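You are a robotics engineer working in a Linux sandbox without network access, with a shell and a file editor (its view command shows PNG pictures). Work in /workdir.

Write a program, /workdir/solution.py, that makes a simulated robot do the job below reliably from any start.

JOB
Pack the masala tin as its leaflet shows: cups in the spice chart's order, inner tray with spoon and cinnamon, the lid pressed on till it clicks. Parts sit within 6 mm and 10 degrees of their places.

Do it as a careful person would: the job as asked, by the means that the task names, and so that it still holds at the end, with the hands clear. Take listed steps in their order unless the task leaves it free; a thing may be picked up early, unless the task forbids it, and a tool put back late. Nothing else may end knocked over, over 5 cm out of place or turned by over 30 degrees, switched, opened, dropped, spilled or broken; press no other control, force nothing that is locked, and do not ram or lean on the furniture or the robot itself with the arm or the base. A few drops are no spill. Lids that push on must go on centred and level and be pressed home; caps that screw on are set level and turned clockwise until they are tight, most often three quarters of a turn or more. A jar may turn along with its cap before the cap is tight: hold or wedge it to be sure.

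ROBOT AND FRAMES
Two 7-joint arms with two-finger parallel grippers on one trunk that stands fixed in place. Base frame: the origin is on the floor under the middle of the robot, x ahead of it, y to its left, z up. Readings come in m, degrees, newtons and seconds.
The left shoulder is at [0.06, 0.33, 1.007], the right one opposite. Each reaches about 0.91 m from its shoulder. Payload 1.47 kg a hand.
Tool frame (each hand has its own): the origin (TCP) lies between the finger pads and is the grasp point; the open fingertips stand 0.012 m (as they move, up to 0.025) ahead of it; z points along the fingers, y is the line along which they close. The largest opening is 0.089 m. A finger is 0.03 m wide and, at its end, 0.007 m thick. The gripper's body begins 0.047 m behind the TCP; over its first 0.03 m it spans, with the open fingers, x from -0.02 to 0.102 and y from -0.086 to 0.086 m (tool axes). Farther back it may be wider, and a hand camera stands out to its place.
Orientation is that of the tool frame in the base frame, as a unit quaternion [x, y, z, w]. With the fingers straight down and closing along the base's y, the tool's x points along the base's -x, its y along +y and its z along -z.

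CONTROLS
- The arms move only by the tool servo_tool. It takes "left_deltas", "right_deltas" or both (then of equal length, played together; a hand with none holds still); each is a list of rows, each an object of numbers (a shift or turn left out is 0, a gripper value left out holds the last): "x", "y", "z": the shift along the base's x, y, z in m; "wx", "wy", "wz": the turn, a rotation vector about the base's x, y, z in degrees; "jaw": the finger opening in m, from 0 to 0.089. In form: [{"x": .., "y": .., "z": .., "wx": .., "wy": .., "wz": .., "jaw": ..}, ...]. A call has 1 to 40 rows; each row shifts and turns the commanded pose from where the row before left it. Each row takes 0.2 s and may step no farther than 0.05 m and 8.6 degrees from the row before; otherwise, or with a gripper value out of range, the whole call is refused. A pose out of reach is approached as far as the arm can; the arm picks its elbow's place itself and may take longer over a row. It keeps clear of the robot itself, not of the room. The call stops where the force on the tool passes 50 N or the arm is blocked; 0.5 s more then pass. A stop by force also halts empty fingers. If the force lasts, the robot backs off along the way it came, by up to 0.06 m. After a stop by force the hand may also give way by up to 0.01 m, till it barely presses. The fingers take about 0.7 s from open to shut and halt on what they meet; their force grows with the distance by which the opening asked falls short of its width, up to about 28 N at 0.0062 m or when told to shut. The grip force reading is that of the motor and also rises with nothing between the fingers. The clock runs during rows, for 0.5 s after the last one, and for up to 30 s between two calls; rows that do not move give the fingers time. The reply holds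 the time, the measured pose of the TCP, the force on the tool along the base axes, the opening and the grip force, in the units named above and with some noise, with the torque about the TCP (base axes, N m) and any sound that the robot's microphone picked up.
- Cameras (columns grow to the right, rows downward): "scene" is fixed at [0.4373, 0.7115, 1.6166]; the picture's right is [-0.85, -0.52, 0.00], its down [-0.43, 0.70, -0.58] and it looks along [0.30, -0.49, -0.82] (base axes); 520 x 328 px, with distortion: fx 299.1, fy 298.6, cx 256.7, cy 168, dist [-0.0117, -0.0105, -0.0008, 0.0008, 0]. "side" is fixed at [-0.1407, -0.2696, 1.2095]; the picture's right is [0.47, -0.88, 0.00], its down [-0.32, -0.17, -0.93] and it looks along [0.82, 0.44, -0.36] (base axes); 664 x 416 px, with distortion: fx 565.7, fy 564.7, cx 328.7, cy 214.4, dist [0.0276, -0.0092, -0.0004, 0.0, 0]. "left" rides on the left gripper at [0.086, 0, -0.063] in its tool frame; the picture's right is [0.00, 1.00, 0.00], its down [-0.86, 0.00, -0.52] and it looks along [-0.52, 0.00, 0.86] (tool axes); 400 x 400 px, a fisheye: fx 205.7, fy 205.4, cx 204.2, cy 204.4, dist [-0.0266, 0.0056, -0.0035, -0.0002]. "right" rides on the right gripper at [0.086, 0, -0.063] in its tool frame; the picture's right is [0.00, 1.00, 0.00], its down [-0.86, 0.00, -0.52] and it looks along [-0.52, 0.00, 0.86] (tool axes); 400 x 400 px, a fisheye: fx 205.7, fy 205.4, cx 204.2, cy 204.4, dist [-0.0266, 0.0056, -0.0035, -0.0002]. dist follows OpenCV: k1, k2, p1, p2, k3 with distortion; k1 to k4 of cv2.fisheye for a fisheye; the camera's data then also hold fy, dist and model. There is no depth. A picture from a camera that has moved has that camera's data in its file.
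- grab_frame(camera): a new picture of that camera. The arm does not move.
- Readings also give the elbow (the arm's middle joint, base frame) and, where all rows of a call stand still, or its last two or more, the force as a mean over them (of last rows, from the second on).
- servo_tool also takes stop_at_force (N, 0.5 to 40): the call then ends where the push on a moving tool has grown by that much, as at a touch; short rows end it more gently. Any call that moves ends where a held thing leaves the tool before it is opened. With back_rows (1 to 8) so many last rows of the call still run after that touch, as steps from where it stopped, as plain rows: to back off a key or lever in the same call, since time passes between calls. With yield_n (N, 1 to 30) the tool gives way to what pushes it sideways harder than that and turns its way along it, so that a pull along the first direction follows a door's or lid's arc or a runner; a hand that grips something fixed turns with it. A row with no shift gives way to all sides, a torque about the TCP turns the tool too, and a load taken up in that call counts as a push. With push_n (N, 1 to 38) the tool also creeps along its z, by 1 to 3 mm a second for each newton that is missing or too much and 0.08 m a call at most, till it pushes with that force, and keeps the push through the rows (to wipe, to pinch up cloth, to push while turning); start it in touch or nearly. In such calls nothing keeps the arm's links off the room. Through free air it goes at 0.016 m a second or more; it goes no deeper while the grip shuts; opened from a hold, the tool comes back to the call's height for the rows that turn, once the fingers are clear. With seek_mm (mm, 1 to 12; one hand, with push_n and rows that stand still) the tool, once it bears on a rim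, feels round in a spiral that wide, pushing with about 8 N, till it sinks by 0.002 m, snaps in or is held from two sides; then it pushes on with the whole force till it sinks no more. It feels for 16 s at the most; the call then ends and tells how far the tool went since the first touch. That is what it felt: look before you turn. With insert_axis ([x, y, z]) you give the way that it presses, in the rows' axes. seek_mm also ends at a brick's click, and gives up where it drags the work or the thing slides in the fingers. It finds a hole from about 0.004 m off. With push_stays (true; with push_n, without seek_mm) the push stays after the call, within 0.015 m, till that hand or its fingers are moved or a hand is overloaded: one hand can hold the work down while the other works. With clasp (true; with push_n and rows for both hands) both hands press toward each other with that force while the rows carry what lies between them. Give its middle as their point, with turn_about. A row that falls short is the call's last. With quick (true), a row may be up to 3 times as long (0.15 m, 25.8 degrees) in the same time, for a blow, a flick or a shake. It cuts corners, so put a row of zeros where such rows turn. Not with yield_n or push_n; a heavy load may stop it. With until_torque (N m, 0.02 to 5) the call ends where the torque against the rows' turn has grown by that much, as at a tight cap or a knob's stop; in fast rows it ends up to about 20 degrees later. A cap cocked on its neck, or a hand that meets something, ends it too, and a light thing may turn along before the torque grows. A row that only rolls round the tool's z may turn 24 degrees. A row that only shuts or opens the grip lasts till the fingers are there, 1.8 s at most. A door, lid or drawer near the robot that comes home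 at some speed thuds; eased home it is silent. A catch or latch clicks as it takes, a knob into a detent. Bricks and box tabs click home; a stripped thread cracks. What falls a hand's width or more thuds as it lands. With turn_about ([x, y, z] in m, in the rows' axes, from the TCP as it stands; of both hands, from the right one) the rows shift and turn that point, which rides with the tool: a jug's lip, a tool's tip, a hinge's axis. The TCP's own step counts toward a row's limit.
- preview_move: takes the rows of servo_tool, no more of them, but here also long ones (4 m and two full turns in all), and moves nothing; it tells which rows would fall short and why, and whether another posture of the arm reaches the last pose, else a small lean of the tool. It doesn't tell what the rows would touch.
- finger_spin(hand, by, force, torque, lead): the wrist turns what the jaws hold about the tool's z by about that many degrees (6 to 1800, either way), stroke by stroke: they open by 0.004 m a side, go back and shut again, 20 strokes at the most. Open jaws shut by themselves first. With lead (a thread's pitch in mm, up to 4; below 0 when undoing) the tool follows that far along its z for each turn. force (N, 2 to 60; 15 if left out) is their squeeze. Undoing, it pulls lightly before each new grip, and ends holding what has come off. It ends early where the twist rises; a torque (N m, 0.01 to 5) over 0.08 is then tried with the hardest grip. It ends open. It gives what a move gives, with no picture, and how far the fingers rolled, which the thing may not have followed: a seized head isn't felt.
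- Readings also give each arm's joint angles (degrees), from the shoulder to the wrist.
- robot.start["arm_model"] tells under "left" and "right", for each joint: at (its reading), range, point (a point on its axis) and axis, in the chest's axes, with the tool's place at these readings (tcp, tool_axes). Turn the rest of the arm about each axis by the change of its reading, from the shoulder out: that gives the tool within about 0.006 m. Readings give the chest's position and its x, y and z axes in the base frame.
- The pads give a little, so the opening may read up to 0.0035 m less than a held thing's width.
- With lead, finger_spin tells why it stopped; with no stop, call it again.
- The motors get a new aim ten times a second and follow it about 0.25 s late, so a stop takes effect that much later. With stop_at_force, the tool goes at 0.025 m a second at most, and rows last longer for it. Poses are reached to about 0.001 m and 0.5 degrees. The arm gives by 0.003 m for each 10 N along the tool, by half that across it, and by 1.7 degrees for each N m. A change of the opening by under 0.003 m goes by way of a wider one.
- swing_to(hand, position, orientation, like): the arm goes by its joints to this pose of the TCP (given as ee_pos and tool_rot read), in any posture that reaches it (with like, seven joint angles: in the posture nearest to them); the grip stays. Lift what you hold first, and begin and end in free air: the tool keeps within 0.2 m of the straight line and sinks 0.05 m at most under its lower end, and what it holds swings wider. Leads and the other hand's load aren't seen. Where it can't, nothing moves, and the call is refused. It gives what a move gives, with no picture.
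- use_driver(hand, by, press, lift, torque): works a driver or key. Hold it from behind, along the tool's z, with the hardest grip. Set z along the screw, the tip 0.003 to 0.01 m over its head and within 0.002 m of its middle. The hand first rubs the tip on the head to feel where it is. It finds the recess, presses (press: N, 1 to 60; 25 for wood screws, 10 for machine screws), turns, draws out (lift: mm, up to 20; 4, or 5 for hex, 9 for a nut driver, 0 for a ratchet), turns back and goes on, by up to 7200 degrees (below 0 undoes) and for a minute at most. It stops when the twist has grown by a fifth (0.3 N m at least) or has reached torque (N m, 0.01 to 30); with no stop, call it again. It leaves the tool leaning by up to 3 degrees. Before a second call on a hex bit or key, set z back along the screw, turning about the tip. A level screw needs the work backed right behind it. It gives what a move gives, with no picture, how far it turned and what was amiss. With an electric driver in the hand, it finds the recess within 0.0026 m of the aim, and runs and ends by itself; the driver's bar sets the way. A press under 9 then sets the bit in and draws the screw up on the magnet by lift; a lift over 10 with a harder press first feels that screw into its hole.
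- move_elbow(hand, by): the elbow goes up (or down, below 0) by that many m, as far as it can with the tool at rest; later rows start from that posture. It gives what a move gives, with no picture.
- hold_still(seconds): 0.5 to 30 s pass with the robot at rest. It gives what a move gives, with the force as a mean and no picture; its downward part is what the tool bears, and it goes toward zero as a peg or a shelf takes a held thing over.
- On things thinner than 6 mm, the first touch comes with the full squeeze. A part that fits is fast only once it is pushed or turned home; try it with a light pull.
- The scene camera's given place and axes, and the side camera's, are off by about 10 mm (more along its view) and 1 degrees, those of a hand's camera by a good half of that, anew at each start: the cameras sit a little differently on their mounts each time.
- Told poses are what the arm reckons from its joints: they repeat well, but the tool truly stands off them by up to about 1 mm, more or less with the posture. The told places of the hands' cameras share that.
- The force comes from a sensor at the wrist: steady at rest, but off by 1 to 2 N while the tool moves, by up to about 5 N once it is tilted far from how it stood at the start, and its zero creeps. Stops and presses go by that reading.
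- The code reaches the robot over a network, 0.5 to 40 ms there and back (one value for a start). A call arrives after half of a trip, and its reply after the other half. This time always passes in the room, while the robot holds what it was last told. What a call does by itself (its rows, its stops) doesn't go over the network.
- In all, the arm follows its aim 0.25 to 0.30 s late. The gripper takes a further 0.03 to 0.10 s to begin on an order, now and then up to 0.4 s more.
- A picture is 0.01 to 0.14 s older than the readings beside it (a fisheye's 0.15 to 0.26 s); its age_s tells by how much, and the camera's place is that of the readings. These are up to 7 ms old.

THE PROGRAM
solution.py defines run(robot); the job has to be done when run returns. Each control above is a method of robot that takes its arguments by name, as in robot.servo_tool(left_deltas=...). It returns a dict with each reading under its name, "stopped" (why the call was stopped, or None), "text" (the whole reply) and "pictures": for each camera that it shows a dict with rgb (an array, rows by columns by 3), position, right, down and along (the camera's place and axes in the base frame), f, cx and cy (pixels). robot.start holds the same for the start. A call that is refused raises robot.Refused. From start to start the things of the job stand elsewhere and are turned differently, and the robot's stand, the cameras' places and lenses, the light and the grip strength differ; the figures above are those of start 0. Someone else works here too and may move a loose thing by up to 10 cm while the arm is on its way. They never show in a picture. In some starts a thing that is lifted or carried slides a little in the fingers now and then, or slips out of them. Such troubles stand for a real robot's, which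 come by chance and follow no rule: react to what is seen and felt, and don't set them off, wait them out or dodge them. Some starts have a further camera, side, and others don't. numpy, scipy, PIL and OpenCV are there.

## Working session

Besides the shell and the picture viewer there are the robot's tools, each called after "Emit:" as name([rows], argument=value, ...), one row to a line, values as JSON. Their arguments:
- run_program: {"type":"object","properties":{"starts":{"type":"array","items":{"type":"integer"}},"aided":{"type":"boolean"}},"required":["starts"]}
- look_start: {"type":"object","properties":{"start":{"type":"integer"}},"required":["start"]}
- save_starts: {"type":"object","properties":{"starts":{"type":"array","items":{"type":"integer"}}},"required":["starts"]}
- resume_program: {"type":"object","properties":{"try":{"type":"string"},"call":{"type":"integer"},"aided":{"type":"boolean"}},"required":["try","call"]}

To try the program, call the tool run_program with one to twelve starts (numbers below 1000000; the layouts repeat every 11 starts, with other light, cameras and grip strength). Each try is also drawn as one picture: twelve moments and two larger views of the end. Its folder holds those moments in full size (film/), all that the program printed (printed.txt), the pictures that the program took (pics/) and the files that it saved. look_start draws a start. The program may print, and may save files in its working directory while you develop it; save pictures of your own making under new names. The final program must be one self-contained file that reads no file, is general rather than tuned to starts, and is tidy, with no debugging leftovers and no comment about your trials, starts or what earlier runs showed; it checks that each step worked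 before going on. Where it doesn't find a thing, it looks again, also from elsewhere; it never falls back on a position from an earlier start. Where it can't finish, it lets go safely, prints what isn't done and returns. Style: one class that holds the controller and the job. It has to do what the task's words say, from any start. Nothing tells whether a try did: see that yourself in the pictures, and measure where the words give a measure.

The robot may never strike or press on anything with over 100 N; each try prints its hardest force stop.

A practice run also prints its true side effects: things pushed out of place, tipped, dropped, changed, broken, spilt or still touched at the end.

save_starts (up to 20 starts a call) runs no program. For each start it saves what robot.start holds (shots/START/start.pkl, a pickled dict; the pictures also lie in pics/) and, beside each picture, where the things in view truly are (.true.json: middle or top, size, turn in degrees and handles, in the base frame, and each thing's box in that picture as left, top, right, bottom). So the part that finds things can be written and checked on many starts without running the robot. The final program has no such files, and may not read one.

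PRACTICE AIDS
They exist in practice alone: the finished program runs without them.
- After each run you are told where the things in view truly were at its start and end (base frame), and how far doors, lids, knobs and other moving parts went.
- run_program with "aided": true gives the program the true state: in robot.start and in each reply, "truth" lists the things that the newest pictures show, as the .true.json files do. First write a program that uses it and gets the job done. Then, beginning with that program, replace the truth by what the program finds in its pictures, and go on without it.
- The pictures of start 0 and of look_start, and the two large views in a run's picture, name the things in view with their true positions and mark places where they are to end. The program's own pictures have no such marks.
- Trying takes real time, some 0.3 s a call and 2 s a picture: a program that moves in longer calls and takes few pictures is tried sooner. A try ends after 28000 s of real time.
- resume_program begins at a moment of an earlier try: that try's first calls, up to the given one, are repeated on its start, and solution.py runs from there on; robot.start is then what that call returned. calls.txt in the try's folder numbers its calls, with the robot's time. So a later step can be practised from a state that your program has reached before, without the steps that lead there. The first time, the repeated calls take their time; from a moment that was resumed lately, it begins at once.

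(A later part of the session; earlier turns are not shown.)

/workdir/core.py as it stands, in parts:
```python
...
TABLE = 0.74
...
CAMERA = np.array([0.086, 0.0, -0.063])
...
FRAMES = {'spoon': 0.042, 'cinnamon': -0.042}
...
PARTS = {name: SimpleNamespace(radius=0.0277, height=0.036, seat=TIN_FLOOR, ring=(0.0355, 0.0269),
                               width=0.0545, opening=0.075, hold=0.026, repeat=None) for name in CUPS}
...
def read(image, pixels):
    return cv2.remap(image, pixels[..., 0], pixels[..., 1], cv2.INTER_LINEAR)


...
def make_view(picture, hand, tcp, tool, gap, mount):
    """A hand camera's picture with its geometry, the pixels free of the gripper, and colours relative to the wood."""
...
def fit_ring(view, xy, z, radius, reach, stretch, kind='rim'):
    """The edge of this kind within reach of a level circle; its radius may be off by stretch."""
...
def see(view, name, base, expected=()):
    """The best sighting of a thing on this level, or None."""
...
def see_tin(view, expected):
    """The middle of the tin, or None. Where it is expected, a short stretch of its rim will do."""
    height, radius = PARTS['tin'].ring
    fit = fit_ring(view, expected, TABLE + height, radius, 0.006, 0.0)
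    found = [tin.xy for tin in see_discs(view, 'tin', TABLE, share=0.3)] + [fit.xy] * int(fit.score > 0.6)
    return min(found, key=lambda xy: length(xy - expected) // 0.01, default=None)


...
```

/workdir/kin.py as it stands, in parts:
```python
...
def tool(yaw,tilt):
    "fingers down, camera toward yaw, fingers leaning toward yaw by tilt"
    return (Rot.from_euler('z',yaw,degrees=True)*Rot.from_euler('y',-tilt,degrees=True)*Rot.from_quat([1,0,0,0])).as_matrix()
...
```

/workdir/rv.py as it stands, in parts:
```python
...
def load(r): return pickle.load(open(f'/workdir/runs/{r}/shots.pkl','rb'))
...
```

View /workdir/v/a.png

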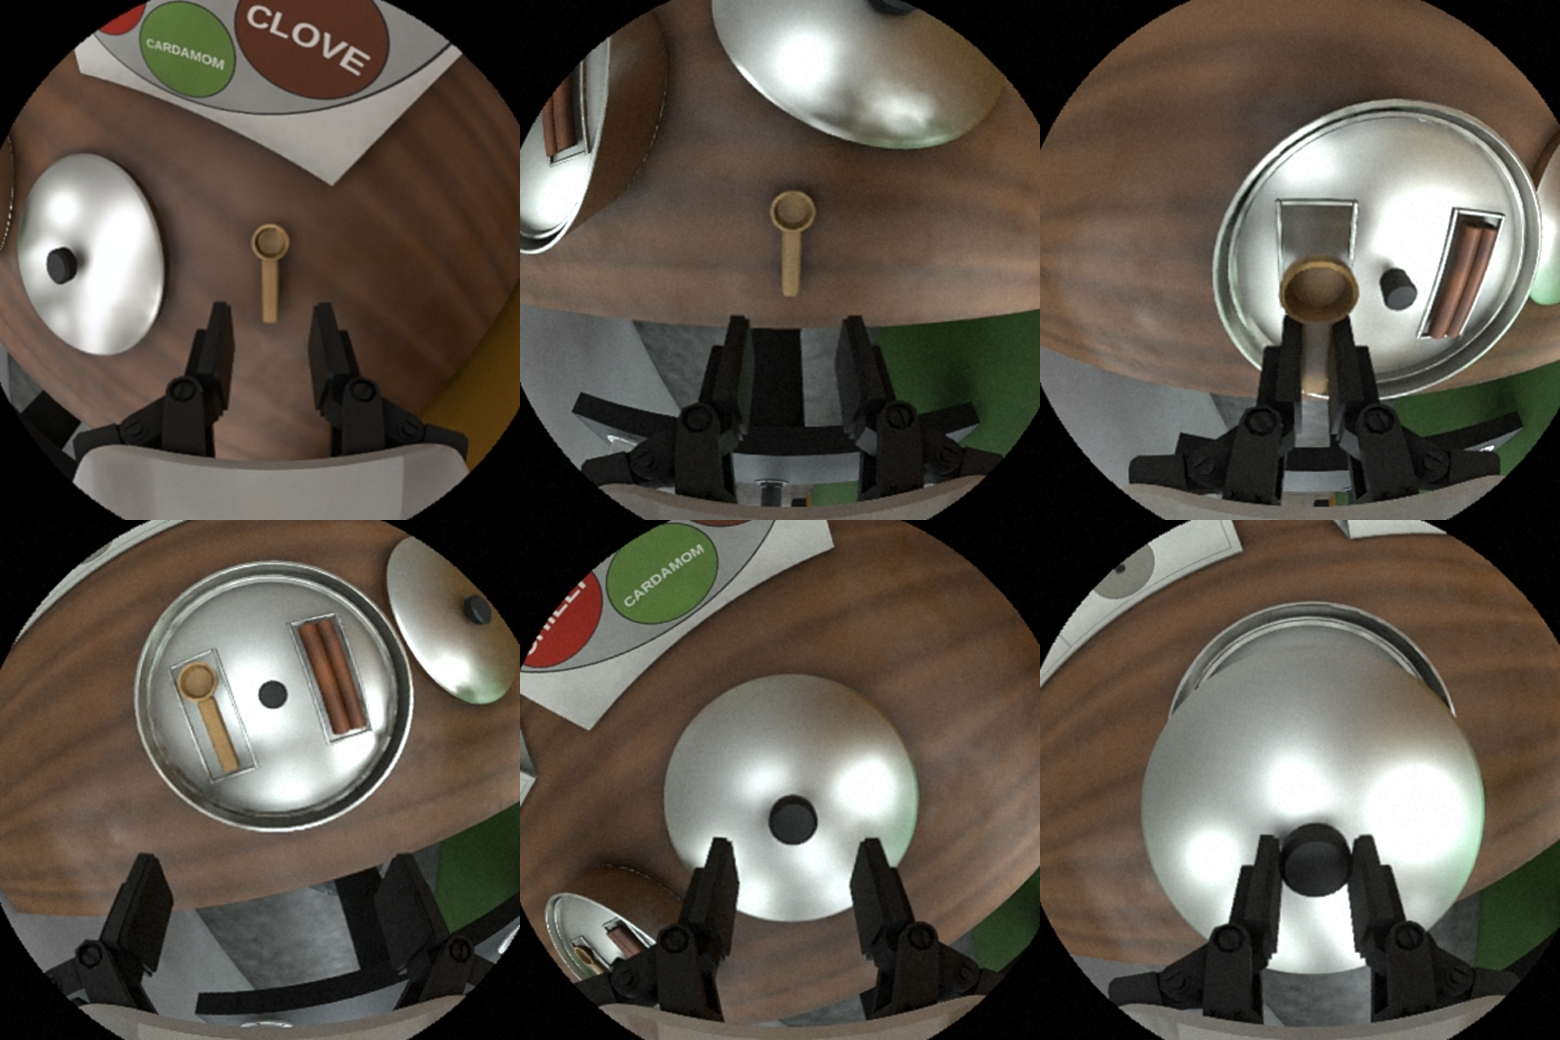

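View /workdir/runs/055_start118/film.png

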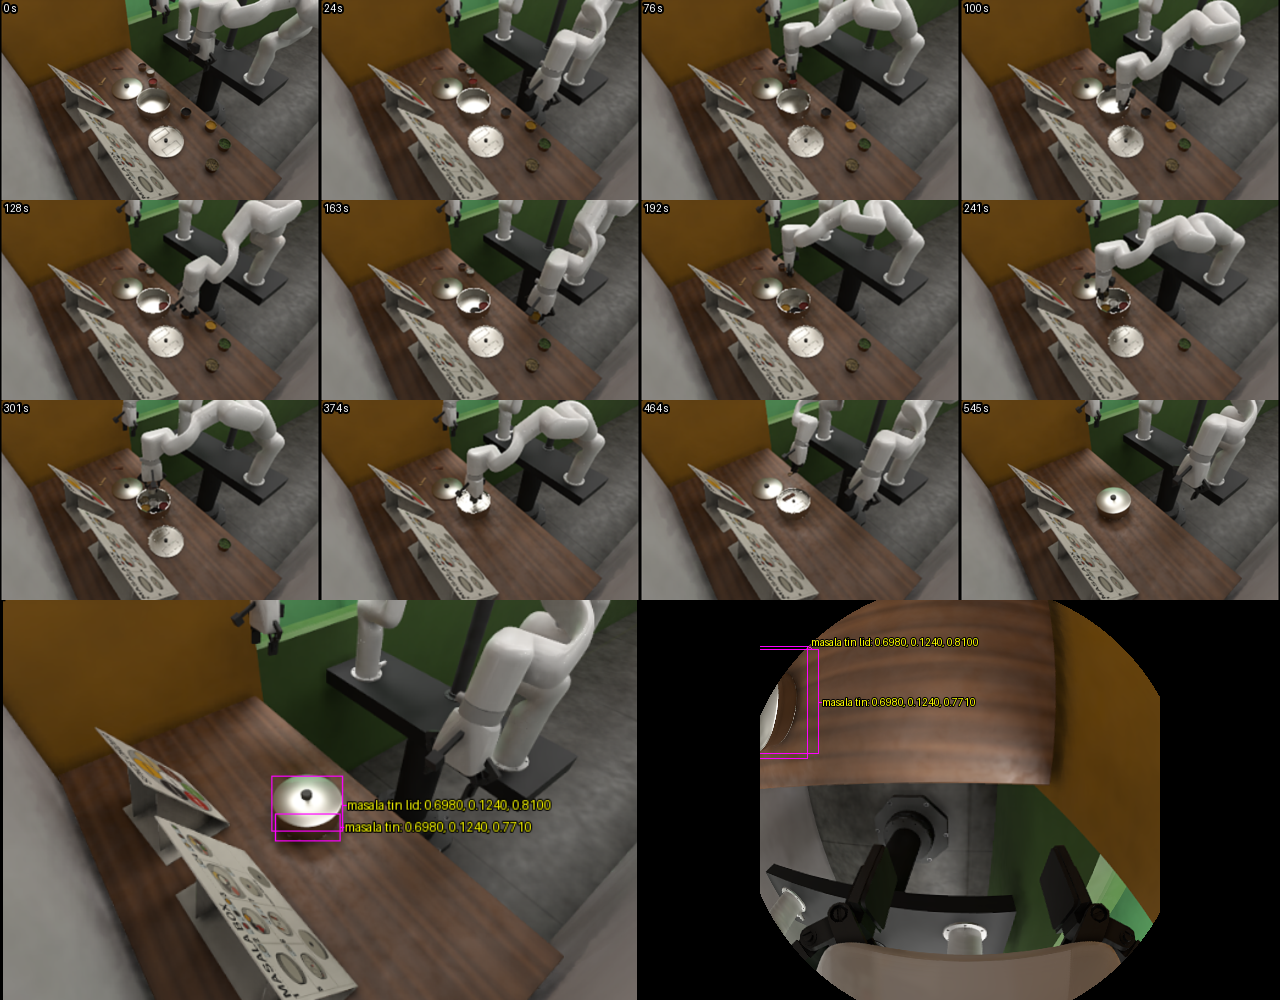

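```bash
cd /workdir && cp solution.py good_055.py && python3 - <<'E'
import json,glob
exec(open('core.py').read())
p=json.load(open('runs/055_start118/pics/276_left.json')); p=p.get('camera',p) if isinstance(p.get('camera'),dict) else p
p['rgb']=cv2.imread('runs/055_start118/pics/276_left.png')[...,::-1]
p.setdefault('f',p.get('fx'))
left,_,right=np.linalg.svd(np.column_stack([p['right'],p['down'],p['along']])); R=left@right
C=np.column_stack([[0,1,0],[-0.857,0,-0.515],[-0.515,0,0.857]]); tool=R@C.T
v=make_view(p,'left',np.array(p['position'])-tool@CAMERA,tool,0.089,np.zeros(6))
tin=see_tin(v,np.array([0.698,0.124]))
for n in ('cinnamon','spoon'):
    s=see(v,n,PARTS[n].seat); print(n,'off (mm)',((s.xy-tin-[0,FRAMES[n]])*1e3).round(1),'yaw',round(s.yaw,1))
E
grep -n -i -E "start ?[0-9]|trial|debug|todo|truth|open\(" solution.py
```

```text
Traceback (most recent call last):
  File "<stdin>", line 11, in <module>
TypeError: unsupported operand type(s) for -: 'float' and 'NoneType'
```

Emit:
run_program(starts=[107], aided=true)

```text
start 107: the program ran to its end; ended at 506 s after 246 calls; force stops 0; side effects: none; picture: runs/056_start107/film.png
truly, at the start (base frame, m): masala tin middle [0.697, 0.125, 0.771], turned -96.0 degrees; salt cup middle [0.551, -0.108, 0.758], turned -96.0 degrees; turmeric cup middle [0.558, 0.412, 0.758], turned -105.0 degrees; mustard seed cup middle [0.598, 0.275, 0.758], turned -60.0 degrees; chilli powder cup middle [0.596, -0.022, 0.758], turned -87.0 degrees; cardamom cup middle [0.585, 0.52, 0.758], turned -89.0 degrees; clove cup middle [0.561, -0.188, 0.758], turned -80.0 degrees; coriander seed cup middle [0.705, 0.552, 0.758], turned -66.0 degrees; inner tray middle [0.78, 0.333, 0.749],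 turned -91.0 degrees; spice spoon middle [0.831, -0.236, 0.745], turned -54.0 degrees; cinnamon stick middle [0.689, -0.297, 0.746], turned -123.0 degrees; masala tin lid middle [0.74, -0.088, 0.759], turned -93.0 degrees
truly, at the end (base frame, m): masala tin middle [0.698, 0.124, 0.771], turned -95.0 degrees; salt cup middle [0.698, 0.123, 0.762], turned -73.0 degrees; turmeric cup middle [0.756, 0.125, 0.762], turned -111.0 degrees; mustard seed cup middle [0.725, 0.177, 0.762], turned 5.0 degrees; chilli powder cup middle [0.669, 0.174, 0.762], turned -114.0 degrees; cardamom cup middle [0.64, 0.126, 0.762], turned -108.0 degrees; clove cup middle [0.67, 0.076, 0.762], turned 24.0 degrees; coriander seed cup middle [0.729, 0.073, 0.762], turned -143.0 degrees; inner tray middle [0.699, 0.126, 0.789], turned -91.0 degrees; spice spoon middle [0.699, 0.167, 0.788], turned -91.0 degrees; cinnamon stick middle [0.695, 0.084, 0.789], turned -91.0 degrees; masala tin lid middle [0.698, 0.124, 0.81], turned -78.0 degrees
The tin is packed and its lid has clicked.
```

```bash
cd /workdir && python3 - <<'E'
import json,glob
exec(open('core.py').read())
p=json.load(open('runs/055_start118/pics/276_left.json')); p=p.get('camera',p) if isinstance(p.get('camera'),dict) else p
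p['rgb']=cv2.imread('runs/055_start118/pics/276_left.png')[...,::-1]
p.setdefault('f',p.get('fx'))
left,_,right=np.linalg.svd(np.column_stack([p['right'],p['down'],p['along']])); R=left@right
C=np.column_stack([[0,1,0],[-0.857,0,-0.515],[-0.515,0,0.857]]); tool=R@C.T
v=make_view(p,'left',np.array(p['position'])-tool@CAMERA,tool,0.089,np.zeros(6))
f=fit_ring(v,np.array([0.698,0.124]),TABLE+0.0615,0.0884,0.015,0.006); k=0.0884/f.radius
print('tin',f.xy.round(4),'radius',round(f.radius,4),'score',round(f.score,2))
for n in ('cinnamon','spoon'):
    s=see(v,n,PARTS[n].seat); print(n,'off (mm)',((k*(s.xy-f.xy)-[0,FRAMES[n]])*1e3).round(1),'yaw',round(s.yaw,1))
E
cmp solution.py cand_055.py && echo "solution.py is the file that was tried"
```

```text
tin [0.6956 0.1199] radius 0.0937 score 0.99
cinnamon off (mm) [2.7 1.7] yaw 1.9
spoon off (mm) [0.7 0.7] yaw 3.1
solution.py is the file that was tried
```

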